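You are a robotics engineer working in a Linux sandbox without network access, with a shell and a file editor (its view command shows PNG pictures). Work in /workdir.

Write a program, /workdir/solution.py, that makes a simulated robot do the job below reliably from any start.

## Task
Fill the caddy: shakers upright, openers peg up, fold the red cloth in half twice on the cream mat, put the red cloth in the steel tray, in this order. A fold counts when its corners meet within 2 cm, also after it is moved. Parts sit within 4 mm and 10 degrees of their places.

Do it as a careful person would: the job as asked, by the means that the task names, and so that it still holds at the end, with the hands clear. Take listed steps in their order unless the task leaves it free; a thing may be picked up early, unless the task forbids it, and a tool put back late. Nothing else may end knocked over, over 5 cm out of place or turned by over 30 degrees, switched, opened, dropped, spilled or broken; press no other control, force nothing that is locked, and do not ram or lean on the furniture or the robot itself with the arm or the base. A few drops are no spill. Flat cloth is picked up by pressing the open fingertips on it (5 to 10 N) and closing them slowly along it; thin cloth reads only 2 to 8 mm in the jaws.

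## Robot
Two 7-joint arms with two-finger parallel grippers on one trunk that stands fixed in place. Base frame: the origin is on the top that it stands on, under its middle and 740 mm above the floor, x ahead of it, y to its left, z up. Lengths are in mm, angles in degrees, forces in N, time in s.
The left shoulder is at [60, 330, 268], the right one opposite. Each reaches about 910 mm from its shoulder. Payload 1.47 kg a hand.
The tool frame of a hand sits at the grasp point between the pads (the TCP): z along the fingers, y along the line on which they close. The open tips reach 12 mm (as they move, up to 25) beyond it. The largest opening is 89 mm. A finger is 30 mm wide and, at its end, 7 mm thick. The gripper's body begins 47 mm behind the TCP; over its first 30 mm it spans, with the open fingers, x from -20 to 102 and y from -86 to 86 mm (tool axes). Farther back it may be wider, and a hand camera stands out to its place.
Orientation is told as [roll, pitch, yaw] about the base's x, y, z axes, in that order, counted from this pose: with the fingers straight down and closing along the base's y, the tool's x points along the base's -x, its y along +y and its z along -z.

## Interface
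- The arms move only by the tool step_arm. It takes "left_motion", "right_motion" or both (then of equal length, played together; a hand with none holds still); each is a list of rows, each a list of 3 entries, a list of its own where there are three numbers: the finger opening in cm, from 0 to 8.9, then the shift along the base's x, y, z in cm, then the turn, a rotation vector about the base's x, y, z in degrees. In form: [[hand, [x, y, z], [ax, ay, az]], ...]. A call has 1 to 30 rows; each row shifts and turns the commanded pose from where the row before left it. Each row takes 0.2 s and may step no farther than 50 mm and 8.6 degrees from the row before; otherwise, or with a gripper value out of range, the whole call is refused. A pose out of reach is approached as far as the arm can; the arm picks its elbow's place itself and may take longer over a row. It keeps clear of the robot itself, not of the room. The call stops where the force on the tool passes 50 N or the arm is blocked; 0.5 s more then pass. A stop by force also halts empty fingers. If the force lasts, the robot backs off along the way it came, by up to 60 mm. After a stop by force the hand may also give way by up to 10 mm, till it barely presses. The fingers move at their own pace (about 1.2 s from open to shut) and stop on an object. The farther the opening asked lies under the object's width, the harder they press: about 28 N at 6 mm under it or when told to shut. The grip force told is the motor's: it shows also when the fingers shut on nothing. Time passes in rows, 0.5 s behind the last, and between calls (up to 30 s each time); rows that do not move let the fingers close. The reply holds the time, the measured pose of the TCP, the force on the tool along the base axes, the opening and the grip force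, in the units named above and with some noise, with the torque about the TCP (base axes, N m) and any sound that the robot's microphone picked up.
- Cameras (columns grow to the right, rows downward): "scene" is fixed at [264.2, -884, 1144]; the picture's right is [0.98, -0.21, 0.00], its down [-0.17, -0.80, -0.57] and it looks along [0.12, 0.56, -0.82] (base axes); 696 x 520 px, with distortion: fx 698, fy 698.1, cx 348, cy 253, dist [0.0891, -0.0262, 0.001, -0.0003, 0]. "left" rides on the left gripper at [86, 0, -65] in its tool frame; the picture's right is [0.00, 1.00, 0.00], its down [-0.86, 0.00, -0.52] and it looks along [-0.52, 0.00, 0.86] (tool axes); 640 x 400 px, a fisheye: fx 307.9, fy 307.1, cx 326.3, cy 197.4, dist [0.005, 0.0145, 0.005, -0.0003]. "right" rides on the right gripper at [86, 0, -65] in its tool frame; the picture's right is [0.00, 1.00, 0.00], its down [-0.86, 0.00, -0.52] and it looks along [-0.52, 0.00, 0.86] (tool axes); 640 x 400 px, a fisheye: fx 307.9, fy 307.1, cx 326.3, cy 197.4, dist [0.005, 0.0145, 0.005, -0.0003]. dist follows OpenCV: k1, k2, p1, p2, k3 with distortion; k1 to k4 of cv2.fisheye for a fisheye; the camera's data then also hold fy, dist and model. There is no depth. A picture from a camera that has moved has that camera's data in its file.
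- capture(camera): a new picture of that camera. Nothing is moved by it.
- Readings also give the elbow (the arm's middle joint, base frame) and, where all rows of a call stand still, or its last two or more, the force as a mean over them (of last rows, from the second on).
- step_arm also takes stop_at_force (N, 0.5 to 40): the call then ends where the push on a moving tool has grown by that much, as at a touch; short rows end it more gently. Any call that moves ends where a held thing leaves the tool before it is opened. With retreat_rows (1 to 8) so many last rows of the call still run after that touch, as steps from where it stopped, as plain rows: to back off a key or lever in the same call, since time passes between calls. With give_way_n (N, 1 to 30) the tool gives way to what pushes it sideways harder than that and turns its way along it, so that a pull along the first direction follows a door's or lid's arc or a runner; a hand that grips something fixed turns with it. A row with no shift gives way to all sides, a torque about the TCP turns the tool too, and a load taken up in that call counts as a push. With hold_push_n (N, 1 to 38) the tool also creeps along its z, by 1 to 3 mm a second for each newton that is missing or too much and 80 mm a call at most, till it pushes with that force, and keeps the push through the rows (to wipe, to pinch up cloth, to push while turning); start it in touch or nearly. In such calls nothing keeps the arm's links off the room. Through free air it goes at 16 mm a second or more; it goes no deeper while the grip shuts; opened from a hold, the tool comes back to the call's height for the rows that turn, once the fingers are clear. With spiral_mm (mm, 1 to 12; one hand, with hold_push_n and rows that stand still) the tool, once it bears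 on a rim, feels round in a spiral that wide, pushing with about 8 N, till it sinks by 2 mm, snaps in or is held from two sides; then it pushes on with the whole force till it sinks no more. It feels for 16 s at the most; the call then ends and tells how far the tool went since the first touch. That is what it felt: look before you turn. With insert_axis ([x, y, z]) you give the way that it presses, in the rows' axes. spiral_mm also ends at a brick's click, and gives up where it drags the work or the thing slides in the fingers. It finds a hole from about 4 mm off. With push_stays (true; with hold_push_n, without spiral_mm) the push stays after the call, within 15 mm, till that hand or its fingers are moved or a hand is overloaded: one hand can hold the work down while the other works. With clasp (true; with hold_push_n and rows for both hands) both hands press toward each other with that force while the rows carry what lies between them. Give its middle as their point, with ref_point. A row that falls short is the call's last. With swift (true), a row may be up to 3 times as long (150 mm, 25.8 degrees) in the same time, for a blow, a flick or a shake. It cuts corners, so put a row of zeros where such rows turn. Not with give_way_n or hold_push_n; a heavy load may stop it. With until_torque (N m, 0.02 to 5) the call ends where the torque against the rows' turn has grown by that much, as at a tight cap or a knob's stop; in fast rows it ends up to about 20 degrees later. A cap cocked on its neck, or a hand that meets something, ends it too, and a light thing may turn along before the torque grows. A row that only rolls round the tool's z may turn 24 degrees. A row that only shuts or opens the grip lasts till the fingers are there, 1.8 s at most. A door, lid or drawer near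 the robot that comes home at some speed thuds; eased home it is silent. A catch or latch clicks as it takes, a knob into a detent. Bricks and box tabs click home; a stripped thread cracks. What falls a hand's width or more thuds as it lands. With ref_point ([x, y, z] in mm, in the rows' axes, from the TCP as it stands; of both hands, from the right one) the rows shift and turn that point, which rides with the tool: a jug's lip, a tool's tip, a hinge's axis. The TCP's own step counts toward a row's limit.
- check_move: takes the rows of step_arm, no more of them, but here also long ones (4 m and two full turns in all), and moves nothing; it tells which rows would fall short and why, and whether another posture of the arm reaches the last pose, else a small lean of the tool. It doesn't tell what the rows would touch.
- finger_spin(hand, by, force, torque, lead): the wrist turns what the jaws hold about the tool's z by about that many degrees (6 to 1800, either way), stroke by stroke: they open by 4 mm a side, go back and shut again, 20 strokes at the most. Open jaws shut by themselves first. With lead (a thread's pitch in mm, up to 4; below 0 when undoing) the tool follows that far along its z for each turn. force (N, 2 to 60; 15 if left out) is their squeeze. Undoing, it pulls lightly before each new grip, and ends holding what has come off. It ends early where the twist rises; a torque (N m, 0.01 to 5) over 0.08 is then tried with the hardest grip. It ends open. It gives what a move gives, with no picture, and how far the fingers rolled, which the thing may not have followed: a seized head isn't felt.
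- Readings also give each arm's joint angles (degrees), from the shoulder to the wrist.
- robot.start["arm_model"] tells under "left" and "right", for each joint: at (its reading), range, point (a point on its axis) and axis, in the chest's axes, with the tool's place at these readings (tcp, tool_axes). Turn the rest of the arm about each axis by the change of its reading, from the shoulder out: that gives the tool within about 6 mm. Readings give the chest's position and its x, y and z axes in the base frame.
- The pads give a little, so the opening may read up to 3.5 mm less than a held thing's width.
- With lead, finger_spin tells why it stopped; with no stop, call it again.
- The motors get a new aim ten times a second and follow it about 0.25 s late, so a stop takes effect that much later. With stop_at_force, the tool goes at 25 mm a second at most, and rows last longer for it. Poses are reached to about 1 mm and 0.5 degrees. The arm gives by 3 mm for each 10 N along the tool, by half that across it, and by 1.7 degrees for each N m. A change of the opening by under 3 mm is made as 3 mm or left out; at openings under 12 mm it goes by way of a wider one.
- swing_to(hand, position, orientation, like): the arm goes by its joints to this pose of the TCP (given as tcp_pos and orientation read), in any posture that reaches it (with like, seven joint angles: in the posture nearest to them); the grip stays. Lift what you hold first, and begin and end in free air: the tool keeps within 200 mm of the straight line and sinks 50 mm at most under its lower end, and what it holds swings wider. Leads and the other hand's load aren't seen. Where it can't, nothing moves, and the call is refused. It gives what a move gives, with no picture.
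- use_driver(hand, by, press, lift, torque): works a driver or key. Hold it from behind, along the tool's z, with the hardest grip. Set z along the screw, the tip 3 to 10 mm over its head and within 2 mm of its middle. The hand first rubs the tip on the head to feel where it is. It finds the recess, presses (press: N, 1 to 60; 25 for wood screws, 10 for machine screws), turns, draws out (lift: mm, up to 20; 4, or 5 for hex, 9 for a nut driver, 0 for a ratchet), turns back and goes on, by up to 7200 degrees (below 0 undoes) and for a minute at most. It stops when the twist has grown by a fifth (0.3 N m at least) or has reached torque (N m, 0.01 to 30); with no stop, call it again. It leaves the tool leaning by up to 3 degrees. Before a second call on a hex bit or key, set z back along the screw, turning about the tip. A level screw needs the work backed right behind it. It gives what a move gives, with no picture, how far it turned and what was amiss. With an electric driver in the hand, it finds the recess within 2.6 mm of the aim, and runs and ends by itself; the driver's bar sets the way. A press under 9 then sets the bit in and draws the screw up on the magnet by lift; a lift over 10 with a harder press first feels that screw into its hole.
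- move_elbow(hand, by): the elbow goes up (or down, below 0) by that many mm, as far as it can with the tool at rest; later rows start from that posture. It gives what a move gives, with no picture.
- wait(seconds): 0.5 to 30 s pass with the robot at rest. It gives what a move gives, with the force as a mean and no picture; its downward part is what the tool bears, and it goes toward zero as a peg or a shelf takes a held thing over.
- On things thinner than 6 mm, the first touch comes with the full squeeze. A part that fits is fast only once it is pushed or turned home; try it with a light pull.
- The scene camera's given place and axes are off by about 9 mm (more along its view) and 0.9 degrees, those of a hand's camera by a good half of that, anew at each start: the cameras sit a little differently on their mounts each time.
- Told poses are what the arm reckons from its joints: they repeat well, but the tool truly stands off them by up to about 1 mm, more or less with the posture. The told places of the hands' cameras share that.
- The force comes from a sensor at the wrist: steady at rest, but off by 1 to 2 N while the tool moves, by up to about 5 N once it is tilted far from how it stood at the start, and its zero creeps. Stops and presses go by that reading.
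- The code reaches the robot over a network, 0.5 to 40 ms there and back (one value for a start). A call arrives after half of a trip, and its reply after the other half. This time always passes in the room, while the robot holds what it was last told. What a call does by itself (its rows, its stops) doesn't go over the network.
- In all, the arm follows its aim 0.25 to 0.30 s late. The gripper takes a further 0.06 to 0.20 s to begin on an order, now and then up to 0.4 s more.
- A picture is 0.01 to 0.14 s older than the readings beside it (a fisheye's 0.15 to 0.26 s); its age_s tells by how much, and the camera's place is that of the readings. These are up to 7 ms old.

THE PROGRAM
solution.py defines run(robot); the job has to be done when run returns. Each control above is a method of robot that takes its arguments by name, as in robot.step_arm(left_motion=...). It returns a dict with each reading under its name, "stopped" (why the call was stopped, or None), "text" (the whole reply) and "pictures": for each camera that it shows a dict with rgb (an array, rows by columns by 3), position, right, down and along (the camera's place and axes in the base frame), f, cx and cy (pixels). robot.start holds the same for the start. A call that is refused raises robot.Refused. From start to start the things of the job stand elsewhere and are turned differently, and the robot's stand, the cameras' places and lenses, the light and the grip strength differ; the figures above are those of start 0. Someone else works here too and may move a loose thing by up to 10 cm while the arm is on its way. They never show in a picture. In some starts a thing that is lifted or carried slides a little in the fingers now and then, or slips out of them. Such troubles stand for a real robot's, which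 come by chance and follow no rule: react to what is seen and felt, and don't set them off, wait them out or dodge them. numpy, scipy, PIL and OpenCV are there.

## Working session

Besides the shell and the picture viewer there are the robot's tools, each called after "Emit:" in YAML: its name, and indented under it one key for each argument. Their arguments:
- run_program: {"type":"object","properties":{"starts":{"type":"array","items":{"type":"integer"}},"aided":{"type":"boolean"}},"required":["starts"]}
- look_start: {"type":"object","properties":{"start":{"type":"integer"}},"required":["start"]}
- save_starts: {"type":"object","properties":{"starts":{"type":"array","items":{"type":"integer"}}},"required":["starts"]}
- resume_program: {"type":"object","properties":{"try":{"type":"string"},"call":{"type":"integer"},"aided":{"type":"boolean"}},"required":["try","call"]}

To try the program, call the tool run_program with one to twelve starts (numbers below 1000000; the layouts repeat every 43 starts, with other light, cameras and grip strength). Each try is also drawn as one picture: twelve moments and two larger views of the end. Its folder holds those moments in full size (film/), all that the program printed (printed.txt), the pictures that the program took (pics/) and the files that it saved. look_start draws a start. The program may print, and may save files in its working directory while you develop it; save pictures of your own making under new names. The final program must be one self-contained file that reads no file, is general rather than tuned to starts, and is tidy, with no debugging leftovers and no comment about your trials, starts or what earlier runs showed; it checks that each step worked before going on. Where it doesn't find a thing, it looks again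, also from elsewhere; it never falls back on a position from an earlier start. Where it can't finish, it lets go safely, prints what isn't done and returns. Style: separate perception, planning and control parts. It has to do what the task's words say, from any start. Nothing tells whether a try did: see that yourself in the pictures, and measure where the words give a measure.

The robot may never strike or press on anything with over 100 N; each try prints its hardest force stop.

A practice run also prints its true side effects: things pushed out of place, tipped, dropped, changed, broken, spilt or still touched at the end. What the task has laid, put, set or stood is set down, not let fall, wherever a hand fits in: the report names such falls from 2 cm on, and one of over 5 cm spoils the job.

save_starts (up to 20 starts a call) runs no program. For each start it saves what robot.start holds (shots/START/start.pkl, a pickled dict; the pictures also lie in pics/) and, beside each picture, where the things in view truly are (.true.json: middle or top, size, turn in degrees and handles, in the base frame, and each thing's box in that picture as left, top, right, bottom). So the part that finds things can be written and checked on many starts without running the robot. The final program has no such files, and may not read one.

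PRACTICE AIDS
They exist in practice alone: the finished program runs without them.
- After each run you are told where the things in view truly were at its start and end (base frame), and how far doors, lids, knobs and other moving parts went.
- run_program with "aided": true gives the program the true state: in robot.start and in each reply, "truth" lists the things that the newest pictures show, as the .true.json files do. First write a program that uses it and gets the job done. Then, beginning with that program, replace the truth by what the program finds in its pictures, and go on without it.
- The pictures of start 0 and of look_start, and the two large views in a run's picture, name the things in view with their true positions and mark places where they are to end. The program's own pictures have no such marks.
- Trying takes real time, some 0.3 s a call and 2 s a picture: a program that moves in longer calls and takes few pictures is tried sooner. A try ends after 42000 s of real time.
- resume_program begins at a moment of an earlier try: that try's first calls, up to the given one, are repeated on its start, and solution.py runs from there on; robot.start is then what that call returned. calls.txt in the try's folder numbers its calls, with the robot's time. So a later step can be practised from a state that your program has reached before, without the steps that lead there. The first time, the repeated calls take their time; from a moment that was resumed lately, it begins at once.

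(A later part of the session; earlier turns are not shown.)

```bash
cd /workdir; cat dev/e6.py; cat dev/_var.py; cat dev/spy.py; cat dev/build.sh; cat dev/r1.py; cat dev/r3.py
```

```text
def truth_now(rig,cams=('scene',)):
    for c in cams: rig.robot.capture(camera=c)
    t=[t for t in SPY.truth if t['name']=='red cloth'][0]
    return t
STAGE=[]
def stage(rig,room,tag,cams=('scene',)):
    t=truth_now(rig,cams); o=np.array(t['own_corners'],float); c=room.mat.local(o)
    print('  TRUE',tag,np.c_[c,o[:,2]].round().astype(int).tolist(),'hull',room.mat.local(np.array(t['corners'],float)).round().astype(int).tolist(),'top',t['top_z'])
    STAGE.append(dict(tag=tag,c=c,z=o[:,2],t=t,w=[rig.width(s) for s in SIDES],tips=[room.mat.local(rig.pose(s).to_base(UP*25)) for s in SIDES],hull=room.mat.local(np.array(t['corners'],float)),tray=room.tray and room.tray.local(o))); pickle.dump(dict(v=VARIANT,S=STAGE),open('stages.pkl','wb'))
    return o*(1,1,0),np.array(t['corners'],float)*(1,1,0)
def ready(rig,room,side,pose,opening):
    best=None
    for swing in WIDE_SWINGS:
        (j,),(s,)=rig.arms[side].postures([pose],swing)
        if s>20: break
    rig.travel(side,room,rig.arms[side].wound(pose,j),j,opening)
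def sweep(rig,ways,opening,force,pace=4.0):
    """ways: side -> unit vector toward the finger that stays"""
    n=int(np.ceil((opening-13)/pace)); rows={}
    for side,d in ways.items():
        rows[side]=[[opening/10,[0,0,0],[0,0,0]]]*5
        for k in range(1,n+1): rows[side].append([(opening-(opening-13)*k/n)/10,(d*(opening-13)/n/20+UP*1e-3).tolist(),[0,0,0]])
        rows[side]+= [[0.0,(d*0.2+UP*1e-3).tolist(),[0,0,0]]]*2
        rig.opening[side]=0.0
    rig._play(rows,hold_push_n=force)
def shift(rig,vs,n):
    rig._play({s:[[rig.opening[s]/10,(v/n/10).tolist(),[0,0,0]]]*n for s,v in vs.items()})
def go(rig,paths,step,opening=None):
    if opening is not None: rig.opening.update(dict.fromkeys(paths,opening))
    if s:=rig._play(rig._rows(paths,step)): raise Failure(s)
def leaned(place,yaw,direction,lean): return tips_at(place,yaw,roll=lean*np.sign(wrap(yaw-direction)))
def fold1(rig,room,o):
    L,R=(o[0]+o[3])/2,(o[1]+o[2])/2; cr=bearing(L-R); d=heading(cr-90); f=FOLDS[0]
    P={'right':R+heading(cr)*15+d*1,'left':L-heading(cr)*28+d*4}; yaw={'right':cr,'left':cr+180}
    sh=VARIANT.get('end',160)-((L+R)/2-room.mat.middle)@d
    K={s:fold_poses(f,P[s],yaw[s],cr-90,sh,heading(cr)*(50 if s=='left' else -50)) for s in SIDES}
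    for s in SIDES: ready(rig,room,s,K[s][0],48.0)
    go(rig,{s:[K[s][1].moved(UP*35)] for s in SIDES},45); go(rig,{s:[K[s][1]] for s in SIDES},20)
    rig.press(SIDES,7.0,4,then_open_to=13.0); rig.opening.update(dict.fromkeys(SIDES,0.0))
    shift(rig,{s:UP*0.3 for s in SIDES},3); shift(rig,{s:UP*32 for s in SIDES},3)
    go(rig,{s:K[s][2][1:] for s in SIDES},28); rig.grip(SIDES,25.0)
    go(rig,{s:K[s][3][:1] for s in SIDES},16); go(rig,{s:K[s][3][1:] for s in SIDES},35)
def ends(room,o,k):
    far=k[np.argsort(room.mat.local(k)[:,0])[2:]]; far=far[np.argsort(room.mat.local(far)[:,1])]
    return {'right':(o[1]+o[2])/2,'left':far[0]},{'right':(o[0]+o[3])/2,'left':far[1]}
def fold2(rig,room,o,k,v):
    a=v.get('a',36); op=a+8.0; A,B=ends(room,o,k); lean=v.get('lean',10)
    ang=bearing(B['right']+B['left']-A['right']-A['left']); d=heading(ang); x=heading(ang-90); ins={'right':x*v.get('ir',15),'left':-x*v.get('il',12)}
    yaw={'right':ang-90,'left':ang+90}
    def at(s,place,h,lean): return tips_at(level(place+ins[s],h),yaw[s],0,lean*np.sign(wrap(yaw[s]-ang)))
    start={s:at(s,A[s]+d*(a-op/2),10,-4*36/a) for s in SIDES}
    ready(rig,room,'right',start['right'].at_height(180).moved(-d*60),op); ready(rig,room,'left',start['left'].at_height(180).moved(d*60),op)
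    go(rig,{s:[start[s].at_height(150),start[s].moved(UP*35)] for s in SIDES},45); go(rig,{s:[start[s]] for s in SIDES},20)
    sweep(rig,{s:d for s in SIDES},op,v.get('F',6)); shift(rig,{s:UP*0.3 for s in SIDES},2)
    shift(rig,{s:UP*22+d*20 for s in SIDES},3); stage(rig,room,'lift',('right',))
    def tip(s,share,h,lean): return at(s,A[s]+d*(a-2)+(B[s]-A[s]-d*(2*a-2-v.get('over',6))+x*v.get('dx',-8))*share,h,lean)
    H=(141-a)*.82
    go(rig,{s:[tip(s,.42,H,0),tip(s,.58,H,lean/2),tip(s,.92,32,lean)] for s in SIDES},v.get('step',22))
    o,k=stage(rig,room,'near',('right',)); moved=(o[0]+o[3])/2-B['right']; B={s:B[s]+moved for s in SIDES}
    z=v.get('z',15)
    go(rig,{s:[tip(s,1,z,lean)] for s in SIDES},12); rig.grip(SIDES,v.get('rel',25.0)); stage(rig,room,'open',('right',))
    go(rig,{s:[tip(s,1,z,-5).moved(d*(a+v.get('brush',4)))] for s in SIDES},12)
    if v.get('press'):
        rig.press(SIDES,v['press'],v.get('rows',6)); stage(rig,room,'pressed',('right',))
        if v.get('iron'): rig._play({s:[[rig.opening[s]/10,(d*v['iron']/40).tolist(),[0,0,0]]]*4 for s in SIDES},hold_push_n=v['press']); stage(rig,room,'ironed',('right',))
    shift(rig,{s:UP*110 for s in SIDES},3)
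    go(rig,{'left':[rig.pose('left').moved(d*150+UP*60)]},49)
    go(rig,{'right':[Pose(level(B['right']+x*70-d*70,220),yaw['right'])]},49,60.0)
def haul(rig,room,o,k,v):
    loc=room.mat.local(k); near=k[np.argsort(loc[:,1])[:2]]; near=near[np.argsort(room.mat.local(near)[:,0])]
    tipc=near[1]; ang=bearing(o.mean(axis=0)-tipc); d=heading(ang); a=v.get('a',50); into=room.tray.angle-36.4-10
    op=a+8; yaw=ang+90; pinch=tipc+d*(a-2); start=leaned(level(tipc+d*(a-8)/2,17),yaw,ang,-v.get('roll',2)); way=d
    goal=room.tray.middle+heading(into)*(120-a)
    ready(rig,room,'right',start.at_height(180),op)
    go(rig,{'right':[start.moved(UP*35)]},45); go(rig,{'right':[start]},20)
    sweep(rig,{'right':way},op,v.get('F',5),5.0); shift(rig,{'right':UP*0.3},2); shift(rig,{'right':UP*15},2); stage(rig,room,'hlift',('right',))
    h1,a2,h2=v.get('c',(200,-10,200))
    handles=np.array([pinch,pinch+heading(room.mat.angle-95)*h1,goal-heading(room.mat.angle+a2)*h2,goal]); u=np.linspace(0,1,19)[:,None]
    curve=np.hstack([(1-u)**3,3*u*(1-u)**2,3*u**2*(1-u),u**3])@handles
    t=pinch+d*150; yaws=[]
    for q in curve[1:]: t=q-unit(q-t)*150; yaws.append(yaw+wrap(bearing(t-q)-ang))
    yaws=np.array(yaws)+np.linspace(0,1,18)**3*v.get('twist',0)
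    path=[tips_at(level(p,v.get('z',35)),y) for p,y in zip(curve[1:],yaws)]; path.append(path[-1].at_height(v.get('zend',42)))
    def outward(p,t):
        R=Rotation.from_rotvec(heading(bearing(p.point-rig.arms['right'].shoulder)-90)*t,degrees=True).as_matrix()@p.axes@np.diag([-1.,1,-1])
        r,ti,y=Rotation.from_matrix(R).as_euler('xyz',degrees=True); return tips_at(p.to_base(UP*25),y,ti,r)
    path=[outward(p,t) for p,t in zip(path,np.r_[np.linspace(0,1,18)**3,1]*12)]
    go(rig,{'right':path},45); stage(rig,room,'hdown',('right',)); rig.grip(['right'],25.0)
    shift(rig,{'right':heading(into)*6+UP*25},2); shift(rig,{'right':UP*150-heading(into)*100},4)
def run(robot):
    global VARIANT
    VARIANT=v=VAR[tuple(robot.start['left_tcp_pos'])]; print(v); rig=Rig(robot); T={t['name']:t for t in robot.start['truth']}
    room=Room(mat=Placed(level(T['cream mat']['top'],0),T['cream mat']['yaw']+90)); scout=Scout(rig); scout.park_left(); scout.unwind()
    o=np.array(T['red cloth']['own_corners'],float)*(1,1,0); tray=Placed(level(T['steel tray']['centre'],0),T['steel tray']['yaw'])
    fold1(rig,room,o); o,k=stage(rig,room,'f1',('right',))
    fold2(rig,room,o,k,v['f2']); o,k=stage(rig,room,'f2',('right',)); room.tray=tray
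    haul(rig,room,o,k,v['h']); stage(rig,room,'h',('right',))
    print('Done',rig.state['time'])

VAR={(460.5, 47.8, 224.9): {'f2': {}, 'h': {}, 'start': 0}, (462.8, 8.0, 326.5): {'f2': {'deep': 220}, 'h': {}, 'start': 1}, (489.9, 12.4, 348.0): {'f2': {'brush': 40}, 'h': {'a': 52}, 'start': 3}, (462.4, 16.5, 253.2): {'f2': {'deep': 220, 'brush': 40}, 'h': {'twist': 0}, 'start': 8}, (556.7, 19.9, 273.5): {'f2': {'one': 0}, 'h': {'twist': 0, 'a': 52}, 'start': 11}, (462.8, 6.6, 301.5): {'f2': {'over': 12, 'deep': 190}, 'h': {}, 'start': 15}, (462.8, -16.0, 348.7): {'f2': {'over': 0, 'deep': 190}, 'h': {'twist': 0}, 'start': 16}, (389.8, 44.5, 329.2): {'f2': {'br': 55, 'step': 18}, 'h': {'a': 52}, 'start': 30}, (462.9, -5.7, 304.6): {'f2': {'br': 55, 'deep': 200, 'ly': -4}, 'h': {}, 'start': 31}, (460.4, 50.9, 225.0): {'f2': {'lean': -12, 'deep': 190}, 'h': {'twist': 0}, 'start': 32}, (497.2, -16.1, 283.6): {'f2': {'a': 39, 'brush': 40, 'deep': 190}, 'h': {'a': 52, 'twist': 0}, 'start': 33}, (388.9, 46.7, 286.2): {'f2': {'ir': 14, 'il': 18, 'br': 20}, 'h': {}, 'start': 37}}


import sys, time, pickle, traceback
class Spy:
    """Development only: logs every call and keeps the truth away from the program."""
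    def __init__(s, robot):
        s._r=robot; s.start=robot.start; s.Refused=robot.Refused; s.n=0; s.truth=robot.start.get('truth') or []; s.log=[]; s.last=robot.start
    def __getattr__(s, name):
        f=getattr(s._r,name)
        def call(**kw):
            t=time.time(); s.n+=1
            opts={k:(np.round(v,2).tolist() if isinstance(v,(list,float)) else v) for k,v in kw.items() if not k.endswith('_motion')}
            try: r=f(**kw)
            except s.Refused as e:
                print(f'#{s.n} {name} REFUSED {e}'); raise
            s.log.append((s.n,name,kw,{k:v for k,v in r.items() if k!='pictures'}))
            if name=='capture':
                s.truth=r.get('truth') or s.truth; print(f'#{s.n} capture {kw["camera"]}')
                for t in r.get('truth') or []:
                    if t['name']=='red cloth' and SHOW_CLOTH: print('   CLOTH',np.array(t['own_corners']).astype(int).tolist(),'top',t['top_z'])
            elif name=='check_move': print(f'#{s.n} check', {k:v for k,v in r.items() if k not in('pictures','truth')})
            else:
                s.last=r; hs=[h for h in('left','right') if h+'_motion' in kw or kw.get('hand')==h] or ['right']
                rows=len(kw.get(hs[0]+'_motion',[])); note=[l for l in r['text'].split('\n') if l and not l.startswith(('left_','right_','time','chest','left joints','right joints','stopped'))]
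                print(f"#{s.n} [{r['time']:.1f}] {name}{rows or ''} {opts or ''} "+' | '.join(f"{h[0]} p{r[h+'_tcp_pos']} o{r[h+'_orientation']} F{r[h+'_wrist_force']} w{r[h+'_width']} g{r[h+'_finger_force']} j{np.round(r[h+'_joint angles']).astype(int).tolist()}" for h in hs)+f" ({time.time()-t:.0f}s)"+(f" STOP {r['stopped'][:75]}" if r['stopped'] else '')+(f" NOTE {note}" if note else ''))
            return r
        return call
SHOW_CLOTH=False
_run=run
def run(robot):
    global SPY
    out=sys.stdout; sys.stdout=open('out.txt','w',buffering=1); SPY=Spy(robot)
    try: _run(SPY)
    except BaseException: traceback.print_exc(file=sys.stdout); print("!! "+traceback.format_exc().strip().split("\n")[-1])
    finally:
        pickle.dump(SPY.log,open('log.pkl','wb')); sys.stdout.close(); sys.stdout=out
        print(''.join(l for l in open('out.txt') if l.startswith(('Done','Not done','!')))[:500])
#!/bin/bash
# build.sh run-file : dev build
cd /workdir; cat $(ls src/*.py | grep -v 90_) "$@" dev/spy.py > solution.py; python3 -c "import ast;ast.parse(open('solution.py').read())"


def run(robot):
    rig = Rig(robot); scout = Scout(rig)
    scout.survey()
    print(scout.room, scout.mount.round(2))
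    pickle.dump((scout.mount, scout.table), open('mount.pkl','wb'))
    CaddyFiller(rig, scout).fill()
    print('Done caddy', rig.state['time'])


def cloth_truth(room):
    t=[t for t in SPY.truth if t['name']=='red cloth']
    if not t: return None
    o=np.array(t[0]['own_corners'],float); o=np.c_[o[:,:2],np.zeros(4)]
    return room.mat.local(o), t[0]
class DevFolder(ClothFolder):
    def measure(self,near,folds):
        super().measure(near,folds); c,t=cloth_truth(self.room); self.stage=getattr(self,'stage',-1)+1
        print('  TRUE',self.stage,c.round(1).tolist(),'top',t['top_z'],'centre',self.room.mat.local(np.array(t['centre'])).round(0) if 'centre' in t else '')
        pickle.dump(dict(v=VARIANT,c=c,seen=self.room.mat.local(self.cloth.corners),t=t,mat=(self.room.mat.middle,self.room.mat.angle),tray=self.room.mat.local(self.room.tray.middle)),open(f'stage{self.stage}.pkl','wb'))
    def probe(self,strokes):
        rows={}
        for side,k in strokes.items():
            way=[self.rig.pose(side),k.pinch.at_height(CLOTH_HOVER),k.pinch,*k.carry,*k.leave]
            rows[side+'_motion']=[self.rig._row(side,a,b) for a,b in zip(way,way[1:])]
        r=self.rig.robot._r.check_move(**rows); print('  CHECK',r['text'][:300].replace('\n',' / '),[k for k in r if k not in('text',)][:8])
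def run(robot):
    global FOLDS,HAUL,VARIANT
    VARIANT=v=VAR[tuple(robot.start['left_tcp_pos'])]; print(v)
    FOLDS=(replace(FOLDS[0],**v.get('f1',{})),replace(FOLDS[1],**v.get('f2',{}))); HAUL=replace(HAUL,**v.get('h',{}))
    rig = Rig(robot); scout = Scout(rig)
    scout.find_parts=lambda pictures: setattr(scout.room,'caddy',find_caddy(pictures))
    scout.survey()
    pickle.dump((scout.mount, scout.table), open('mount.pkl','wb'))
    f=DevFolder(rig,scout); f.measure(level(scout.room.mat.middle,0),0); f.fold(0); f.fold(1); f.haul()
    print('Done', rig.state['time'])
```

```bash
cd /workdir; cat src/20_camera.py src/25_find.py
```

```text
# ---------------------------------------------------------------- perception: pictures

# log(R/G) and log(B/G) of each surface less those of the table, and how widely each varies.
COLOURS = {
    "table": ((0.00, 0.00), (0.05, 0.05)),
    "cream": ((0.24, 0.03), (0.05, 0.04)),
    "steel": ((0.22, 0.13), (0.05, 0.04)),
    "wood": ((0.47, -0.16), (0.06, 0.07)),
    "orange": ((0.55, -0.48), (0.08, 0.12)),
    "spice": ((0.92, -0.18), (0.16, 0.08)),
    "mint": ((-0.32, -0.50), (0.12, 0.16)),
    "cloth": ((0.90, 0.06), (0.28, 0.05)),
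}


def log_colours(rgb):
    """Per pixel: log(R/G), log(B/G) and log(G)."""
    red, green, blue = cv2.split(np.log(cv2.GaussianBlur(rgb.astype(np.float32), (0, 0), 0.9) + 6))
    return np.dstack([red - green, blue - green, green])


def table_colour(shots):
    """The table's colour in this light: the median of the greenish pixels."""
    pixels = np.concatenate([log_colours(shot["rgb"]).reshape(-1, 3) for shot in shots])
    greenish = (pixels[:, 0] < -0.1) & (pixels[:, 1] < 0.05) & (pixels[:, 2] > 3.5)
    if greenish.mean() < 0.02:
        raise Failure("the table is not in view")
    return np.median(pixels[greenish], axis=0)


class Picture:
    """A fisheye picture with its camera. `mount` corrects the told place of the camera:
    a shift in mm and a turn in degrees, both in the camera's axes."""

    def __init__(self, shot, mount, table):
        self.shot = shot
        self.table = table
        told = np.array([shot["right"], shot["down"], shot["along"]], float).T
        self.position = np.array(shot["position"], float) + told @ mount[:3]
        self.axes = told @ Rotation.from_rotvec(mount[3:], degrees=True).as_matrix()
        self.focus = np.array([shot["f"], shot["fy"]])
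        self.middle = np.array([shot["cx"], shot["cy"]])

    @cached_property
    def brightness(self):
        grey = self.shot["rgb"].astype(np.float32).mean(axis=2)
        return np.log(cv2.GaussianBlur(grey, (0, 0), 0.7) + 6)

    @cached_property
    def shares(self):
        """For each surface, how surely each pixel shows it; NaN on the black fingers."""
        seen = log_colours(self.shot["rgb"]) - self.table
        odds = {name: (1 + (((seen[..., :2] - mean) / spread) ** 2).sum(axis=2) / 4) ** -4
                for name, (mean, spread) in COLOURS.items()}
        total = sum(odds.values()) + 0.002
        black = (seen[..., 2] < -0.9) & (np.hypot(seen[..., 0] - 0.22, seen[..., 1] - 0.13) < 0.25)
        total[ndimage.binary_dilation(ndimage.binary_opening(black, iterations=4), iterations=3)] = np.nan
        return {name: value / total for name, value in odds.items()}

    def _distorted(self, angle):
        return angle * np.polyval([*self.shot["dist"][::-1], 1.0], angle ** 2)

    def project(self, points):
        seen = (points - self.position) @ self.axes
        aside = np.hypot(seen[..., 0], seen[..., 1]) + 1e-9
        scale = self._distorted(np.minimum(np.arctan2(aside, seen[..., 2]), 1.6)) / aside
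        return seen[..., :2] * scale[..., None] * self.focus + self.middle

    def on_plane(self, pixels, z):
        """Where the rays through the pixels meet the level plane at height z."""
        flat = (pixels - self.middle) / self.focus
        radius = np.linalg.norm(flat, axis=-1, keepdims=True) + 1e-9
        angles = np.linspace(0.0, 1.6, 800)
        angle = np.interp(radius, self._distorted(angles), angles)
        rays = np.concatenate([flat / radius * np.sin(angle), np.cos(angle)], -1) @ self.axes.T
        return self.position + rays * (z - self.position[2]) / np.minimum(rays[..., 2:], -1e-3)

    def sample(self, layer, points):
        """The values of a per-pixel layer where the points appear; NaN outside the picture."""
        pixels = self.project(points)
        return ndimage.map_coordinates(layer, [pixels[..., 1], pixels[..., 0]], order=1, cval=np.nan)

    def share(self, colours, points):
        return self.sample(sum(self.shares[colour] for colour in set(colours)), points)


def mean_share(pictures, colours, points):
    """How surely the points have one of the colours, over the pictures that show them."""
    shares = np.array([picture.share(colours, points) for picture in pictures])
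    return (np.nansum(shares, axis=0) / np.maximum(np.isfinite(shares).sum(axis=0), 1)).astype(np.float32)


class Grid:
    """A level raster of points round a middle; its columns run along `angle`."""

    def __init__(self, middle, size, pitch, angle=0.0):
        self.steps = np.array([heading(angle), heading(angle + 90)]) * pitch
        self.shape = np.round(np.array(size) / pitch).astype(int) | 1
        self.origin = middle - (self.shape - 1) / 2 @ self.steps
        self.pitch = pitch
        self.points = self.place(np.stack(np.meshgrid(*map(np.arange, self.shape)), -1))

    def place(self, cells):
        """The points at (column, row) cells."""
        return self.origin + np.asarray(cells) @ self.steps


def peak(scores):
    """The (column, row) of the highest score, to a fraction of a cell, and that score."""
    row, column = np.unravel_index(np.argmax(scores), scores.shape)
    cell = []
    for line, i in ((scores[row], column), (scores[:, column], row)):
        bend = line[i - 1] - 2 * line[i] + line[i + 1] if 0 < i < len(line) - 1 else 0.0
        cell.append(i + (line[i - 1] - line[i + 1]) / (2 * bend) if bend < 0 else i)
    return np.array(cell, float), float(scores[row, column])


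def correlate(view, kernel):
    return cv2.filter2D(view, -1, kernel.astype(np.float32), borderType=cv2.BORDER_CONSTANT)


def kernel_axes(reach, pitch, angle):
    """Coordinates along and across a direction for the cells of a square kernel."""
    steps = np.arange(-int(reach / pitch), int(reach / pitch) + 1) * pitch
    x, y = np.meshgrid(steps, steps)
    cos, sin, _ = heading(angle)
    return x * cos + y * sin, y * cos - x * sin


def contrast_kernel(inside, margin, pitch):
    """Weights for: the mean within a shape less the mean in a band round it."""
    band = ~inside & (ndimage.distance_transform_edt(~inside) * pitch <= margin)
    return inside / inside.sum() - band / band.sum()


def calibrate_mount(shots, table, cloth_middle):
    """The camera's mount error: the one that makes the cloth's checks agree in all pictures."""
    grid = Grid(level(cloth_middle, CLOTH_TOP), (500, 500), 1.0)
    mount, half = np.zeros(6), 20
    for reach in (18, 5):
        pictures = [Picture(shot, mount, table) for shot in shots]
        views = [np.nan_to_num(p.sample(p.brightness, grid.points)).astype(np.float32) for p in pictures]
        clear = [ndimage.minimum_filter(cloth_mask([p], grid), 35) for p in pictures]
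        best = int(np.argmax([mask.sum() for mask in clear]))
        far = half + reach
        inner = np.pad(clear[best][far + 1:-far - 1, far + 1:-far - 1], far + 1).astype(np.uint8)
        marks = cv2.goodFeaturesToTrack(cv2.GaussianBlur(views[best], (0, 0), 2), 80, 0.1, 30,
                                        mask=inner, blockSize=21)
        if marks is None or len(marks) < 15:
            raise Failure("too little of the cloth's pattern is in view")
        pixels = np.full((len(shots), len(marks), 2), np.nan)
        for j, (x, y) in enumerate(marks[:, 0].astype(int)):
            patch = views[best][y - half:y + half + 1, x - half:x + half + 1]
            for i, picture in enumerate(pictures):
                window = views[i][y - far:y + far + 1, x - far:x + far + 1]
                cell, score = peak(cv2.matchTemplate(window, patch, cv2.TM_CCOEFF_NORMED))
                if clear[i][y, x] and score > 0.8:
                    pixels[i, j] = picture.project(grid.place(cell - reach + (x, y)))

        def disagreement(trial):
            places = np.array([Picture(shot, trial, table).on_plane(seen, CLOTH_TOP)
                               for shot, seen in zip(shots, pixels)])
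            scatter = np.nan_to_num(places - np.nanmean(places, axis=0))
            return np.r_[scatter.ravel(), trial / [10, 10, 10, 1, 1, 1]]

        mount = least_squares(disagreement, mount, loss="soft_l1", f_scale=0.5).x
    return mount


# ---------------------------------------------------------------- perception: things

WORK_MIDDLE = np.array([400.0, -150.0, 0.0])
WORK_SIZE = (1100.0, 1150.0)
PARTS_MIDDLE = np.array([410.0, -280.0, 0.0])
PARTS_SIZE = (760.0, 760.0)


def find_box(pictures, colours, size, z, margin):
    """The best place for a box of these colours and height z, and how well it fits (up to 1)."""
    grid = Grid(level(WORK_MIDDLE, z), WORK_SIZE, min(size[1] / 22, 5.0))
    view = np.minimum(*(mean_share(pictures, colours, grid.points - UP * drop) for drop in (0, z)))
    found = []
    for angle in range(-90, 90, 3):
        along, across = kernel_axes(np.hypot(*size) / 2 + margin, grid.pitch, angle)
        inside = (abs(along) <= size[0] / 2) & (abs(across) <= size[1] / 2)
        cell, score = peak(correlate(view, contrast_kernel(inside, margin, grid.pitch)))
        found.append((score, Placed(grid.place(cell), angle)))
    score, box = max(found, key=lambda item: item[0])
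    return box, score


def box_outline(size, spacing=5.0):
    """Points round a rectangle and the outward normals there, in the rectangle's own axes."""
    points, normals = [], []
    for normal in np.array([[1, 0], [-1, 0], [0, 1], [0, -1]]):
        side = abs(normal[::-1]) @ size / 2 - 4
        for offset in np.linspace(-side, side, int(2 * side / spacing)):
            points.append(normal * size / 2 + offset * normal[::-1])
            normals.append(normal)
    return np.array(points), np.array(normals, float)


def fit_edges(pictures, guess, points, normals, step_across, reaches):
    """Lays a level outline on the edges in the pictures; also tells the share that fits.

    step_across(picture, profiles) gives a value along each outward profile; an edge is
    where that value falls most steeply.
    """
    thing = guess
    for reach in reaches:
        offsets = np.linspace(-reach - 1, reach + 1, int(8 * (reach + 1)) + 1)
        outward = Placed(np.zeros(3), thing.angle).at(*normals.T)
        profiles = thing.at(*points.T)[:, None] + offsets[:, None] * outward[:, None]
        edges, index, shown = [], [], 0
        for picture in pictures:
            values = step_across(picture, profiles)
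            in_view = np.isfinite(values).all(axis=1)
            falls = np.nan_to_num(values[:, :-8] - values[:, 8:])
            steepest = falls.argmax(axis=1)
            sure = in_view & (falls.max(axis=1) > 0.06) & (steepest > 0) & (steepest < falls.shape[1] - 1)
            edges.append(profiles[sure, steepest[sure] + 4])
            index.append(np.flatnonzero(sure))
            shown += in_view.sum()
        edges, index = np.concatenate(edges), np.concatenate(index)
        if len(index) < 30:
            return guess, 0.0

        def placed(x):
            return Placed(level(x, guess.middle[2]), x[2])

        def misses(x):
            return ((placed(x).local(edges) - points[index]) * normals[index]).sum(axis=1)

        fit = least_squares(misses, [*thing.middle[:2], thing.angle], loss="cauchy", f_scale=reach / 5)
        thing = placed(fit.x)
    return thing, float((abs(fit.fun) < reaches[-1] / 2).sum() / shown)


def find_sheet(pictures, colours, size, z):
    """The mat or the tray, with its angle pointing away from the robot; or None."""
    box, score = find_box(pictures, colours, size, z, 20.0)
    if score < 0.45:
        return None
    box = replace(box, angle=box.angle if heading(box.angle) @ box.middle > 0 else box.angle + 180)
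    return fit_edges(pictures, box, *box_outline(np.array(size)),
                     lambda picture, profiles: -picture.share(["table"], profiles), (10.0, 5.0))[0]


def hidden(eye, points, parts):
    """Which of the points lie behind the pieces of the parts that rise over the caddy, seen from `eye`."""
    rays = unit(points - eye)
    mask = np.zeros(points.shape[:-1], bool)
    for part in parts:
        for along in np.linspace(max(CADDY_TOP - part.foot[2], 0), part.kind.length, 6):
            middle = part.foot + part.axis * along - eye
            mask |= np.linalg.norm(np.cross(rays, middle), axis=-1) < part.kind.radius + 2
    return mask


def fit_caddy(pictures, guess, filled=(), held=()):
    """The caddy, laid on the rims of its empty holes and on its outline, and the share that fits."""
    parts = [*held, *(seated(guess, hole) for hole in filled)]
    points, normals = [], []
    for hole, (_, along, radius) in enumerate(HOLES):
        if hole not in filled:
            round_about = ring(np.zeros(3), 1.0, int(20 + 2 * radius))[:, :2]
            points.append(round_about * radius + (along, 0))
            normals.append(-round_about)
    border, outward = box_outline(np.array(CADDY_SIZE), 4.0)
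    rims = np.arange(sum(map(len, points)) + len(border)) < sum(map(len, points))

    def step_across(picture, profiles):
        bright = picture.sample(picture.brightness, profiles)
        side_seen = ((picture.position - profiles[:, 0]) * (profiles[:, -1] - profiles[:, 0])).sum(axis=1) > 0
        wood = picture.share(["wood"], profiles)
        values = np.where((rims | side_seen)[:, None], bright, wood)
        return np.where(hidden(picture.position, profiles, parts) | np.isnan(wood), np.nan, values)

    return fit_edges(pictures, guess, np.concatenate([*points, border]), np.concatenate([*normals, outward]),
                     step_across, (6.0, 3.0, 1.5))


def find_caddy(pictures, filled=(), held=()):
    """The caddy, or None. Its holes tell which way round it stands."""
    box, score = find_box(pictures, ["wood"], CADDY_SIZE, CADDY_TOP, 12.0)
    if score < 0.25:
        return None
    fits = [fit_caddy(pictures, replace(box, angle=box.angle + turn), filled, held) for turn in (0, 180)]
    return max(fits, key=lambda fit: fit[1])[0]


def shaker_scores(pictures, kind, grid):
    """How much each place of the grid looks like an upright shaker of this kind (up to 1)."""
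    cap = grid.points + UP * kind.length
    along, across = kernel_axes(kind.radius + 12, grid.pitch, 0)
    kernel = contrast_kernel(np.hypot(along, across) <= kind.radius, 9.0, grid.pitch)
    scores = correlate(mean_share(pictures, ["steel"], cap), kernel)
    body, views = 0.0, 0.0
    for picture, z in itertools.product(pictures, (6.0, 16.0, 26.0)):
        points = grid.points + UP * z
        ray = picture.position - points
        past_cap = np.hypot(ray[..., 0], ray[..., 1]) * (kind.body - z) / ray[..., 2] > kind.radius
        share = np.where(past_cap, picture.share(kind.colours[:1], points), np.nan)
        body, views = body + np.nan_to_num(share), views + np.isfinite(share)
    body = ndimage.uniform_filter((body + 0.5) / (views + 1.0), 3)
    return np.sqrt(np.maximum(scores, 0) * body)


def lying_scores(pictures, kind, grid):
    """How much each place of the grid looks like the body of a lying part (up to 1), and at which angle."""
    view = mean_share(pictures, kind.colours, grid.points + UP * kind.radius)
    angles = np.arange(0, 180, 12)
    scores = []
    for angle in angles:
        along, across = kernel_axes(kind.length / 2 + kind.radius + 10, grid.pitch, angle)
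        inside = (abs(along) <= kind.body / 2) & (abs(across) <= kind.radius)
        scores.append(correlate(view, contrast_kernel(inside, 9.0, grid.pitch)))
    return np.max(scores, axis=0), angles[np.argmax(scores, axis=0)]


def draw_part(picture, part):
    """The window of a picture in which a part would show, and in it the masks of its body,
    of its head and of a band round both."""
    kind = part.kind
    pieces = [(3, -7, kind.length + 7, kind.radius + 7), (2, kind.body, kind.length, kind.head_radius),
              (1, 0, kind.body, kind.radius)]
    if (picture.position - part.foot) @ part.axis > kind.body:
        pieces[1:] = pieces[:0:-1]
    outlines = [picture.project(np.concatenate([part.circle(end, radius, 16) for end in ends]))
                for _, *ends, radius in pieces]
    size = picture.brightness.shape[::-1]
    low, high = (np.clip(bound(outlines[0], axis=0), 0, size).astype(int) for bound in (np.min, np.max))
    canvas = np.zeros((high - low)[::-1] + 1, np.uint8)
    for (label, *_), outline in zip(pieces, outlines):
        cv2.fillConvexPoly(canvas, cv2.convexHull(np.int32((outline - low) * 16)), label, shift=4)
    return np.s_[low[1]:high[1], low[0]:high[0]], [canvas[:-1, :-1] == label for label in (1, 2, 3)]


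def likeness(pictures, part):
    """How well a part, drawn into the pictures, agrees with them (up to 1)."""
    kind = part.kind
    samples = []
    for picture in pictures:
        window, (body, head, band) = draw_part(picture, part)
        table, own, head_colour = (sum(picture.shares[colour][window] for colour in colours)
                                   for colours in (["table"], kind.colours, [kind.head_colour]))
        matt = body | head if part.upright or kind is OPENER else body      # a lying cap mirrors the table
        shade = picture.brightness[window]
        shade = shade[head] - np.median(shade[body]) if body.any() else np.zeros(0)
        samples.append((table[matt], own[band], own[body], head_colour[head], shade))
    values = [np.concatenate(sample) for sample in zip(*samples)]
    values = [value[np.isfinite(value)] for value in values]
    if min(map(len, values)) < 20:
        return 0.0
    on_table, spill, body_share, head_share = (value.mean() for value in values[:4])
    score = (1 - on_table - spill) * np.sqrt(min(body_share / 0.4, 1) * min(head_share / 0.4, 1))
    if kind is SALT and not part.upright:                                   # only its shade tells the cap from the foot
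        score *= np.clip(0.6 - 2 * np.median(values[4]), 0.6, 1)
    return float(score)


def fit_part(pictures, part, steps):
    """The part shifted and turned, in ever smaller steps, to agree best with the pictures; and its likeness."""
    best = likeness(pictures, part)
    for step in steps:
        moves = [(heading(bearing(part.axis) + angle) * step, 0.0) for angle in (0, 90, 180, 270)]
        moves += [] if part.upright else [(np.zeros(3), turn * step) for turn in (-2, 2)]
        for _ in range(4):
            trials = [part.shifted(*move) for move in moves]
            scores = [likeness(pictures, trial) for trial in trials]
            if max(scores) <= best:
                break
            best, part = max(scores), trials[int(np.argmax(scores))]
    return part, best


def peaks(scores, grid, count):
    """The highest separate peaks of the scores on a grid, as (row, column) cells."""
    scores, cells = scores.copy(), []
    while len(cells) < count and scores.max() > 0.2:
        cells.append(np.unravel_index(np.argmax(scores), scores.shape))
        scores[np.linalg.norm(grid.points - grid.points[cells[-1]], axis=2) < 30] = 0
    return cells


def find_parts(pictures, kind, floor, middle=PARTS_MIDDLE, size=PARTS_SIZE):
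    """The parts of this kind that the pictures show, the surest first.
    floor(points) tells the height on which a part would rest there."""
    grid = Grid(level(middle, 0), size, 2.5)
    near_table = ndimage.uniform_filter(mean_share(pictures, ["table", "cloth"], grid.points), 55) > 0.15
    grid.points[..., 2] = floor(grid.points)
    lying, angles = lying_scores(pictures, kind, grid)
    guesses = []
    for cell in peaks(lying * near_table, grid, 4):
        for axis in (heading(angles[cell]), -heading(angles[cell])):
            guesses.append(Part(kind, grid.points[cell] + UP * kind.radius - axis * kind.body / 2, axis))
    if kind is not OPENER:
        standing = shaker_scores(pictures, kind, grid) * near_table * (grid.points[..., 2] < CADDY_TOP)
        guesses += [Part(kind, grid.points[cell], UP) for cell in peaks(standing, grid, 3)]
    fits = [fit_part(pictures, guess, (4.0, 2.0)) for guess in guesses]
    # From one side a standing shaker looks like a lying one, so the lying one has to fit better.
    fits = [(part, score * (1.0 if part.upright or kind is OPENER else 0.85)) for part, score in fits]
    found = []
    for part, score in sorted(fits, key=lambda fit: -fit[1]):
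        if score > 0.55 and all(np.linalg.norm(part.middle - other.middle) > kind.radius + 14 for other in found):
            found.append(part)
    return found


def fit_cap(picture, kind, top, reach=14.0):
    """The middle of a shaker's cap near `top`, from its nine holes, and how well they match."""
    spacing = 0.36 * kind.radius
    grid = Grid(top, (2 * reach + 4 * spacing,) * 2, 0.3)
    view = picture.sample(picture.brightness, grid.points)
    if np.isnan(view).mean() > 0.3:
        return top, 0.0
    view = np.nan_to_num(view - np.nanmean(view)).astype(np.float32)
    view -= cv2.GaussianBlur(view, (0, 0), spacing * 0.6 / grid.pitch)
    near = np.linalg.norm(grid.points - top, axis=2) <= reach
    found = []
    for angle in range(0, 90, 5):
        along, across = kernel_axes(1.95 * spacing, grid.pitch, angle)
        disc = np.hypot(along, across) <= 1.95 * spacing
        holes = sum(np.exp(-((along - i * spacing) ** 2 + (across - j * spacing) ** 2) / 2.6)
                    for i, j in itertools.product((-1, 0, 1), repeat=2))
        kernel = disc * (holes[disc].mean() - holes)
        spread = correlate(view ** 2, disc) - correlate(view, disc) ** 2 / disc.sum()
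        scores = correlate(view, kernel) / np.sqrt(np.maximum(spread, 1e-2) * (kernel ** 2).sum())
        found.append(peak(np.where(near, scores, -1.0)))
    cell, score = max(found, key=lambda item: item[1])
    return grid.place(cell), score


def measure_part(picture, part):
    """A part measured from close by, or None if it is not there."""
    if not part.upright:
        part, score = fit_part([picture], part, (4.0, 2.0, 1.0, 0.5))
        return part if score > 0.7 else None
    top, score = fit_cap(picture, part.kind, part.foot + UP * CAP_HOLES_HEIGHT)
    return replace(part, foot=level(top, part.foot[2])) if score > 0.6 else None


def filled_holes(picture, caddy):
    """The holes in which a picture from above shows their parts."""
    filled = set()
    for hole in range(len(HOLES)):
        part = seated(caddy, hole)
        top = ring(part.foot + UP * part.kind.length, 0.65 * part.kind.head_radius, 16)
        if mean_share([picture], [part.kind.head_colour], top).mean() > 0.5:
            filled.add(hole)
    return frozenset(filled)


def cloth_mask(pictures, grid):
    """The cells of a grid that the cloth covers, its white stripes included."""
    red = (mean_share(pictures, ["cloth"], grid.points) > 0.5).astype(np.uint8)
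    red = cv2.morphologyEx(red, cv2.MORPH_OPEN, np.ones((int(4 / grid.pitch) | 1,) * 2, np.uint8))
    bridge = cv2.getStructuringElement(cv2.MORPH_ELLIPSE, (int(30 / grid.pitch) | 1,) * 2)
    labels, count = ndimage.label(cv2.morphologyEx(red, cv2.MORPH_CLOSE, bridge))
    if not count:
        return np.zeros_like(red, bool)
    return ndimage.binary_fill_holes(labels == 1 + np.argmax(np.bincount(labels.ravel())[1:]))


def find_wall(pictures, mat):
    """The table's end behind the mat, where the wall stands; its angle points into the wall."""
    ahead = Placed(level(mat.middle, 0), mat.angle)
    distances = np.arange(MAT_SIZE[0] / 2 + 20, 900, 4.0)
    lanes = ahead.at(*np.meshgrid(distances, np.linspace(-100, 100, 9)))
    green = np.median(mean_share(pictures, ["table"], lanes), axis=0) > 0.4
    return Placed(ahead.at(distances[np.argmax(np.cumsum(green - 0.5))]), mat.angle)


def find_cloth(pictures, middle, z):
    """The cloth near a place, or None if the pictures do not show all of its corners."""
    grid = Grid(level(middle, z), (640, 640), 1.0)
    points = grid.points[cloth_mask(pictures, grid)]
    if len(points) < 5000:
        return None
    centre, _, angle = cv2.minAreaRect(points[:, :2].astype(np.float32))
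    local = Placed(level(centre, z), angle).local(points)
    corners = np.array([points[np.argsort(local @ sign)[-12:]].mean(axis=0)
                        for sign in ((-1, -1), (1, -1), (1, 1), (-1, 1))])
    round_corners = np.concatenate([ring(corner, 10.0, 8) for corner in corners])
    return Cloth(corners, points) if (mean_share(pictures, COLOURS, round_corners) > 0).all() else None
```

```bash
cd /workdir; cat src/35_plan.py src/50_scout.py
```

```text
# ---------------------------------------------------------------- planning: ways, looks and parts

HOVER = 165.0            # height of the TCP from which a part is measured and approached
ENTRY = 12.0             # height of a carried part's foot over the caddy before it goes in
SWINGS = (0.0, 25.0, -25.0)
WIDE_SWINGS = (*SWINGS, 55.0, -55.0)


def ranked(arm, room, poses, opening, costs, least_gap=1.0, swing=0.0):
    """The usable poses as (cost, pose, joints), with tight places and strained postures last."""
    joints, slack = arm.postures(poses, swing)
    gaps = clearances(arm, room, poses, joints, opening)
    strain = np.maximum(25 - slack, 0) / 8 + np.maximum(20 - abs(joints[:, 5]), 0) / 5 + abs(swing) / 25
    costs = np.array(costs) + strain + abs(joints[:, 4]) / 60 + abs(joints[:, 6]) / 200 + np.maximum(16 - gaps, 0) / 3
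    return [(costs[i], arm.wound(poses[i], joints[i]), joints[i]) for i in np.argsort(costs)
            if slack[i] > 4 and gaps[i] >= least_gap]


def passable(arm, room, joints, way, opening, least_gap=1.0):
    """The posture at the end of a way that the arm can follow without touching anything, or None."""
    path = arm.follow(joints, way)
    if len(path) == len(way) and clearances(arm, room, way, path, opening).min() >= least_gap:
        return path[-1]
    return None


def plan_travel(arm, room, start, joints, goal, opening):
    """A way through the free air to a pose: up, round the shoulder and down. None if there is none."""
    for rise in (0, 60, 130):
        ends = [pose.at_height(max(pose.point[2], HOVER + rise)) for pose in (start, goal)]
        way = straight(start, ends[0]) + arm.arc(*ends) + straight(ends[1], goal)
        postures, slack = arm.postures(way)
        if passable(arm, room, joints, way, opening) is not None or (
                slack.min() > 2 and abs(np.diff(postures, axis=0)).max() < 60
                and clearances(arm, room, way, postures, opening).min() >= 1.0):
            return way
    return None


def plan_looks(arm, room, target, distance, yaws, aims):
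    """Poses from which the camera sees the target, best from straight above. By the aims it may
    look past the target, which brings that out of the way of the fingers."""
    poses, costs = [], []
    for yaw, lean in itertools.product(yaws, (0, 15, 30, 45)):
        place = target + distance * (np.cos(np.radians(lean)) * UP - np.sin(np.radians(lean)) * heading(yaw))
        for aim in aims:
            pose = Pose(place, yaw, CAMERA_LEAN - lean - aim).carrying(CAMERA, place)
            if pose.point[2] >= HOVER - 25:
                poses.append(pose)
                costs.append(lean / 12 + aim / 40)
    return [choice[1:] for choice in ranked(arm, room, poses, WIDEST, costs, 15.0)] if poses else []


@dataclass(frozen=True)
class Transfer:
    """How a part gets to its goal. `joints` is the posture over the grip."""
    grip: Pose
    joints: np.ndarray
    opening: float
    seat: Pose           # with the part at its goal


def grip_on(part, yaw, tilt):
    """The pose that grips an upright part by its upper half, or a lying one near its head."""
    kind, reach = part.kind, tip_reach(2 * part.kind.radius)
    pose = Pose(part.foot, yaw, tilt)
    if part.upright:
        return pose.carrying(UP * (reach - 13), part.foot + UP * (kind.length - 21))
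    # The fingers' lowest corner ends under the part's axis, and the corner nearest to its foot
    # far enough from the foot to stay above the caddy.
    corners = np.array([[x, 0.0, reach] for x in (-FINGER_HALF_WIDTH, FINGER_HALF_WIDTH)]) @ pose.axes.T
    along = CADDY_TOP - CADDY_FLOOR + 1.5 - (corners @ part.axis).min()
    return pose.moved(part.axis * along - UP * (min(kind.radius - 2, 12.0) + corners[:, 2].min()))


def grip_choices(part, goal):
    """Ways to hold a part, as (cost, tilt and yaws at the grip, tilt and yaws at the goal)."""
    any_yaw, angle = np.arange(0, 360, 10), bearing(part.axis)
    if part.upright:
        return [(abs(tilt) / 12, tilt, any_yaw, tilt, any_yaw) for tilt in (0, -12, -22, -32, 15)]
    if goal.upright:
        return ([(abs(tilt + 25) / 10, tilt, [angle + 180], tilt + 90, any_yaw) for tilt in (-15, -20, -25, -30)]
                + [(3.0, tilt, [angle], tilt - 90, any_yaw) for tilt in (55, 62)])
    return [(abs(tilt) / 12, tilt, [angle + turn], tilt, [bearing(goal.axis) + turn])
            for tilt in (0, -20, -30, 20, 40, 55) for turn in (0, 180)]


def plan_carry(arm, room, load, start, joints, goal):
    """The lowest clear way on which the hand brings its load to a pose, and the posture there; or None."""
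    for rise in (0, 20, 45, 75, 110):
        ends = [pose.at_height(max(start.point[2], goal.point[2]) + rise) for pose in (start, goal)]
        across = arm.arc(*ends)
        if room.gaps(placed_balls([ends[0], *across], part_balls(load))).min() >= ENTRY - 3:
            way = straight(start, ends[0], 25.0) + across + straight(ends[1], goal, 25.0)
            path = arm.follow(joints, way)
            if len(path) < len(way):
                break
            if clearances(arm, room, way, path, 2 * load.kind.radius).min() >= 1.0:
                return way, path[-1]
    return None


def entry_of(seat):
    return seat.moved(UP * (CADDY_TOP - CADDY_FLOOR + ENTRY))


def sightings(arm, room, load, seat):
    """Poses near a seat from which the camera sees the load's hole past the load, the best first."""
    rim = ring(level(seat.to_base(load.foot), CADDY_TOP), load.kind.radius + 5, 8)
    poses, costs = [], []
    shifts = np.arange(-120.0, 121.0, 20.0)
    for x, y, rise in itertools.product(shifts, shifts, (0.0, 54.0)):
        pose = entry_of(seat).moved([x, y, rise])
        eye, held = pose.to_base(CAMERA), load.carried_by(pose)
        right, down, along = ((rim - eye) @ pose.axes @ CAMERA_AXES).T
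        if ((abs(right) < 0.8 * along).all() and (abs(down / along + 0.2) < 0.4).all()
                and not hidden(eye, rim, [held, *room.seated]).any() and room.gaps(part_balls(held)) > ENTRY - 3):
            poses.append(pose)
            costs.append(np.linalg.norm((rim.mean(axis=0) - eye)[:2]) / 20 + np.hypot(x, y) / 80 + rise / 25
                         + max(25 - room.inland(held.foot), 0) / 20)
    found = [choice for swing in SWINGS if poses
             for choice in ranked(arm, room, poses, 2 * load.kind.radius, costs, swing=swing)[:2]]
    return [pose for _, pose, _ in sorted(found, key=lambda choice: choice[0]) if abs(pose.yaw - seat.yaw) < 1]


def plan_sighting(arm, room, load, start, joints, seat):
    """The way to a sighting from which the hand gets on to the seat, or None."""
    for pose in sightings(arm, room, load, seat)[:3]:
        there = plan_carry(arm, room, load, start, joints, pose)
        if there is not None and plan_lowering(arm, room, load, pose, there[1], seat) is not None:
            return there[0]
    return None


def plan_lowering(arm, room, load, start, joints, seat):
    """The way to just over a seat to which the hand can then go straight down, or None."""
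    way, posture = plan_carry(arm, room, load, start, joints, entry_of(seat)) or (None, None)
    if way is None or passable(arm, room, posture, straight(way[-1], seat), 2 * load.kind.radius) is None:
        return None
    return way


def plan_seats(arm, room, goal, foot, tilt, yaws):
    """Poses, as (cost, pose), that hold a part at its goal; `foot` is its foot in the tool frame."""
    turn = room.caddy.angle if goal.upright else 0.0
    seats = [Pose(goal.foot, yaw + turn, tilt).carrying(foot, goal.foot) for yaw in yaws]
    found = {}
    for swing in SWINGS:
        for cost, seat, _ in ranked(arm, room, seats, 2 * goal.kind.radius + 10, [0] * len(seats), swing=swing):
            found.setdefault(round(seat.yaw), (cost, seat))
    return sorted(found.values(), key=lambda choice: choice[0])[:10]


def plan_grips(arm, room, part, tilt, yaws):
    """Grips to which the open hand can go straight down, as (cost, transfer without a seat, posture at the grip)."""
    opening = 2 * part.kind.radius + (24 if part.upright else 10)
    grips = [grip_on(part, yaw, tilt) for yaw in yaws]
    for swing in WIDE_SWINGS:
        for cost, grip, _ in ranked(arm, room, grips, opening, [0] * len(grips), swing=swing)[:6]:
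            hover = grip.at_height(HOVER)
            (joints,), (slack,) = arm.postures([hover], swing)
            if slack > 4 and abs(arm.wound(hover, joints).yaw - hover.yaw) < 1:
                lowered = passable(arm, room, joints, [hover, *straight(hover, grip, 25.0)], opening)
                if lowered is not None:
                    yield cost + max(12 - abs(lowered[5]), 0) / 3, Transfer(grip, joints, opening, None), lowered


def plan_transfer(arm, room, part, goal):
    """The best way to bring a part to a goal in the caddy or on the table, or None."""
    others = room.without(part)
    plan_way = plan_sighting if goal.in_caddy else plan_lowering
    pairs = []
    for cost, tilt, yaws, seat_tilt, seat_yaws in grip_choices(part, goal):
        starts = list(itertools.islice(plan_grips(arm, others, part, tilt, yaws), 6))
        if starts:
            ends = plan_seats(arm, others, goal, starts[0][1].grip.to_tool(part.foot), seat_tilt, seat_yaws)
            pairs += [(cost + a + b + abs(start.grip.yaw - seat.yaw) / 150, replace(start, seat=seat), posture)
                      for (a, start, posture), (b, seat) in itertools.product(starts, ends)]
    for _, transfer, posture in sorted(pairs, key=lambda pair: pair[0])[:40]:
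        if plan_way(arm, others, part.held_in(transfer.grip), transfer.grip, posture, transfer.seat) is not None:
            return transfer
    return None


def plan_shunt(arm, room, part, goal):
    """A way to move an awkward part to a free place from which it can reach its goal, or None."""
    others = room.without(part)
    if not any(next(plan_grips(arm, others, part, tilt, yaws), None) for _, tilt, yaws, *_ in grip_choices(part, part)):
        return None
    moved = []
    for place in Grid(room.caddy.at(0), (500, 500), 35.0, room.caddy.angle).points.reshape(-1, 3):
        away = heading(bearing(place - arm.shoulder))
        moved.append(Part(part.kind, level(place, 0), UP) if part.upright else
                     Part(part.kind, level(place, part.kind.radius) - away * part.kind.length / 2, away))
    moved.sort(key=lambda there: np.linalg.norm(there.middle - part.middle) / 3
               + abs(np.linalg.norm(level(there.middle - arm.shoulder, 0)) - 360))
    for there in itertools.islice(filter(others.bare, moved), 10):
        transfer = plan_transfer(arm, room, part, there)
        if transfer is not None and plan_transfer(arm, others, there, goal) is not None:
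            return there, transfer
    return None


# ---------------------------------------------------------------- control: looking

PARK = Pose(np.array([280.0, 290.0, 330.0]), 300.0)          # of the left hand
# The place of the right hand's camera and the hand's yaw for the first views of the table.
OVERVIEWS = (((350.0, -250.0, 420.0), 180.0), ((300.0, -250.0, 400.0), 90.0))
# What it looks at when these do not show everything.
SEARCH_TARGETS = ((450, -330, 0), (200, -230, 0), (300, -480, 0), (420, -30, 0), (200, 50, 0), (550, -180, 0))


class Scout:
    """Looks with the right hand's camera and keeps `room` up to date."""

    def __init__(self, rig):
        self.rig = rig
        self.arm = rig.arms["right"]
        self.room = Room()
        self.mount = np.zeros(6)
        self.table = None

    def shoot(self):
        return self.rig.robot.capture(camera="right")["pictures"]["right"]

    def look(self):
        return Picture(self.shoot(), self.mount, self.table)

    def look_at(self, target, distance, yaws=range(0, 360, 15), aims=(0, 15)):
        """A picture of the target from the best pose that the hand can get to."""
        start, joints = self.rig.pose("right"), self.rig.joints("right")
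        for pose, posture in plan_looks(self.arm, self.room, target, distance, yaws, aims)[:12]:
            if plan_travel(self.arm, self.room, start, joints, pose, self.rig.opening["right"]) is not None:
                self.rig.travel("right", self.room, pose, posture)
                return self.look()
        raise Failure("there is no place to look from")

    def park_left(self):
        start = self.rig.pose("left")
        raised = start.at_height(max(start.point[2], PARK.point[2]))
        self.rig.move({"left": [raised, replace(raised, point=PARK.point, yaw=raised.yaw + 60)]})
        self.rig.swing("left", PARK, self.rig.arms["left"].postures([PARK])[0][0])

    def unwind(self):
        """Turns the right hand away from the end of its wrist's range."""
        start = self.rig.pose("right")
        turn = self.arm.sense * np.clip(self.rig.joints("right")[6], -80, 80)
        self.rig.move({"right": [replace(start, yaw=start.yaw + turn)]})

    def overviews(self):
        shots = []
        for place, yaw in OVERVIEWS:
            pose = Pose(np.zeros(3), yaw, CAMERA_LEAN).carrying(CAMERA, np.array(place))
            (posture,), _ = self.arm.postures([pose])
            self.rig.travel("right", self.room, self.arm.wound(pose, posture), posture)
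            shots.append(self.shoot())
        return shots

    def search(self, pictures, find, what):
        """What find(pictures) gives, with pictures from elsewhere added until it gives something."""
        for target in SEARCH_TARGETS:
            if (found := find(pictures)) is not None:
                return found
            try:
                pictures.append(self.look_at(np.array(target, float), 380.0))
            except Failure as failure:
                print(f"A look was left out: {failure}")
        if (found := find(pictures)) is None:
            raise Failure(f"{what} was not found")
        return found

    def survey(self):
        """Finds the mat, calibrates the camera on the cloth and then finds everything else."""
        self.park_left()
        self.unwind()
        shots = self.overviews()
        self.table = table_colour(shots)
        pictures = [Picture(shot, self.mount, self.table) for shot in shots]
        self.find_surroundings(pictures)
        middle = self.room.mat.middle
        azimuth = bearing(middle - self.arm.shoulder)
        for distance, turn in ((240.0, 60), (380.0, 150), (240.0, 240)):
            pictures.append(self.look_at(middle, distance, yaws=azimuth + turn + np.array([0, -15, 15, -30, 30])))
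        self.mount = calibrate_mount([picture.shot for picture in pictures[-3:]], self.table, middle)
        pictures = [Picture(picture.shot, self.mount, self.table) for picture in pictures]
        self.find_surroundings(pictures)
        self.find_parts(pictures)

    def find_surroundings(self, pictures):
        room = self.room
        room.mat = self.search(pictures, lambda seen: find_sheet(seen, ["cream", "cloth"], MAT_SIZE, MAT_TOP), "the mat")
        room.wall = find_wall(pictures, room.mat)
        room.tray = self.search(pictures, lambda seen: find_sheet(seen, ["steel"], TRAY_SIZE, TRAY_RIM - 2), "the tray")

    def find_parts(self, pictures):
        """Finds the caddy and the parts that are not in it yet."""
        room = self.room
        room.caddy = self.search(pictures, lambda seen: find_caddy(seen, room.filled), "the caddy")
        wanted = [kind for hole, (kind, _, _) in enumerate(HOLES) if hole not in room.filled]
        loose = []
        for kind in dict.fromkeys(wanted):
            def enough(seen):
                parts = find_parts(seen, kind, room.floor)
                return parts[:wanted.count(kind)] if len(parts) >= wanted.count(kind) else None

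            loose += self.search(pictures, enough, f"the {kind.name}")
        room.loose = tuple(loose)

    def check_caddy(self):
        """Looks into the caddy and notes which of its holes are filled."""
        room = self.room
        picture = self.look_at(room.caddy.middle, 270.0, yaws=room.caddy.angle + np.arange(0, 360, 30))
        caddy, share = fit_caddy([picture], room.caddy, room.filled)
        room.caddy = caddy if share > 0.5 else find_caddy([picture], room.filled) or room.caddy
        room.filled = filled_holes(picture, room.caddy)
        print("  check", round(share, 2), sorted(room.filled))
        return picture

    def find_parts_anew(self):
        """Looks for the caddy and the parts again, first where the hand is."""
        pictures = []
        try:
            pictures.append(self.look_at(level(self.rig.pose("right").point, 0), 300.0))
        except Failure as failure:
            print(f"A look was left out: {failure}")
        pictures += [Picture(shot, self.mount, self.table) for shot in self.overviews()]
        self.room.caddy = self.search(pictures, lambda seen: find_caddy(seen, self.room.filled), "the caddy")
        self.find_parts([*pictures, self.check_caddy()])
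```

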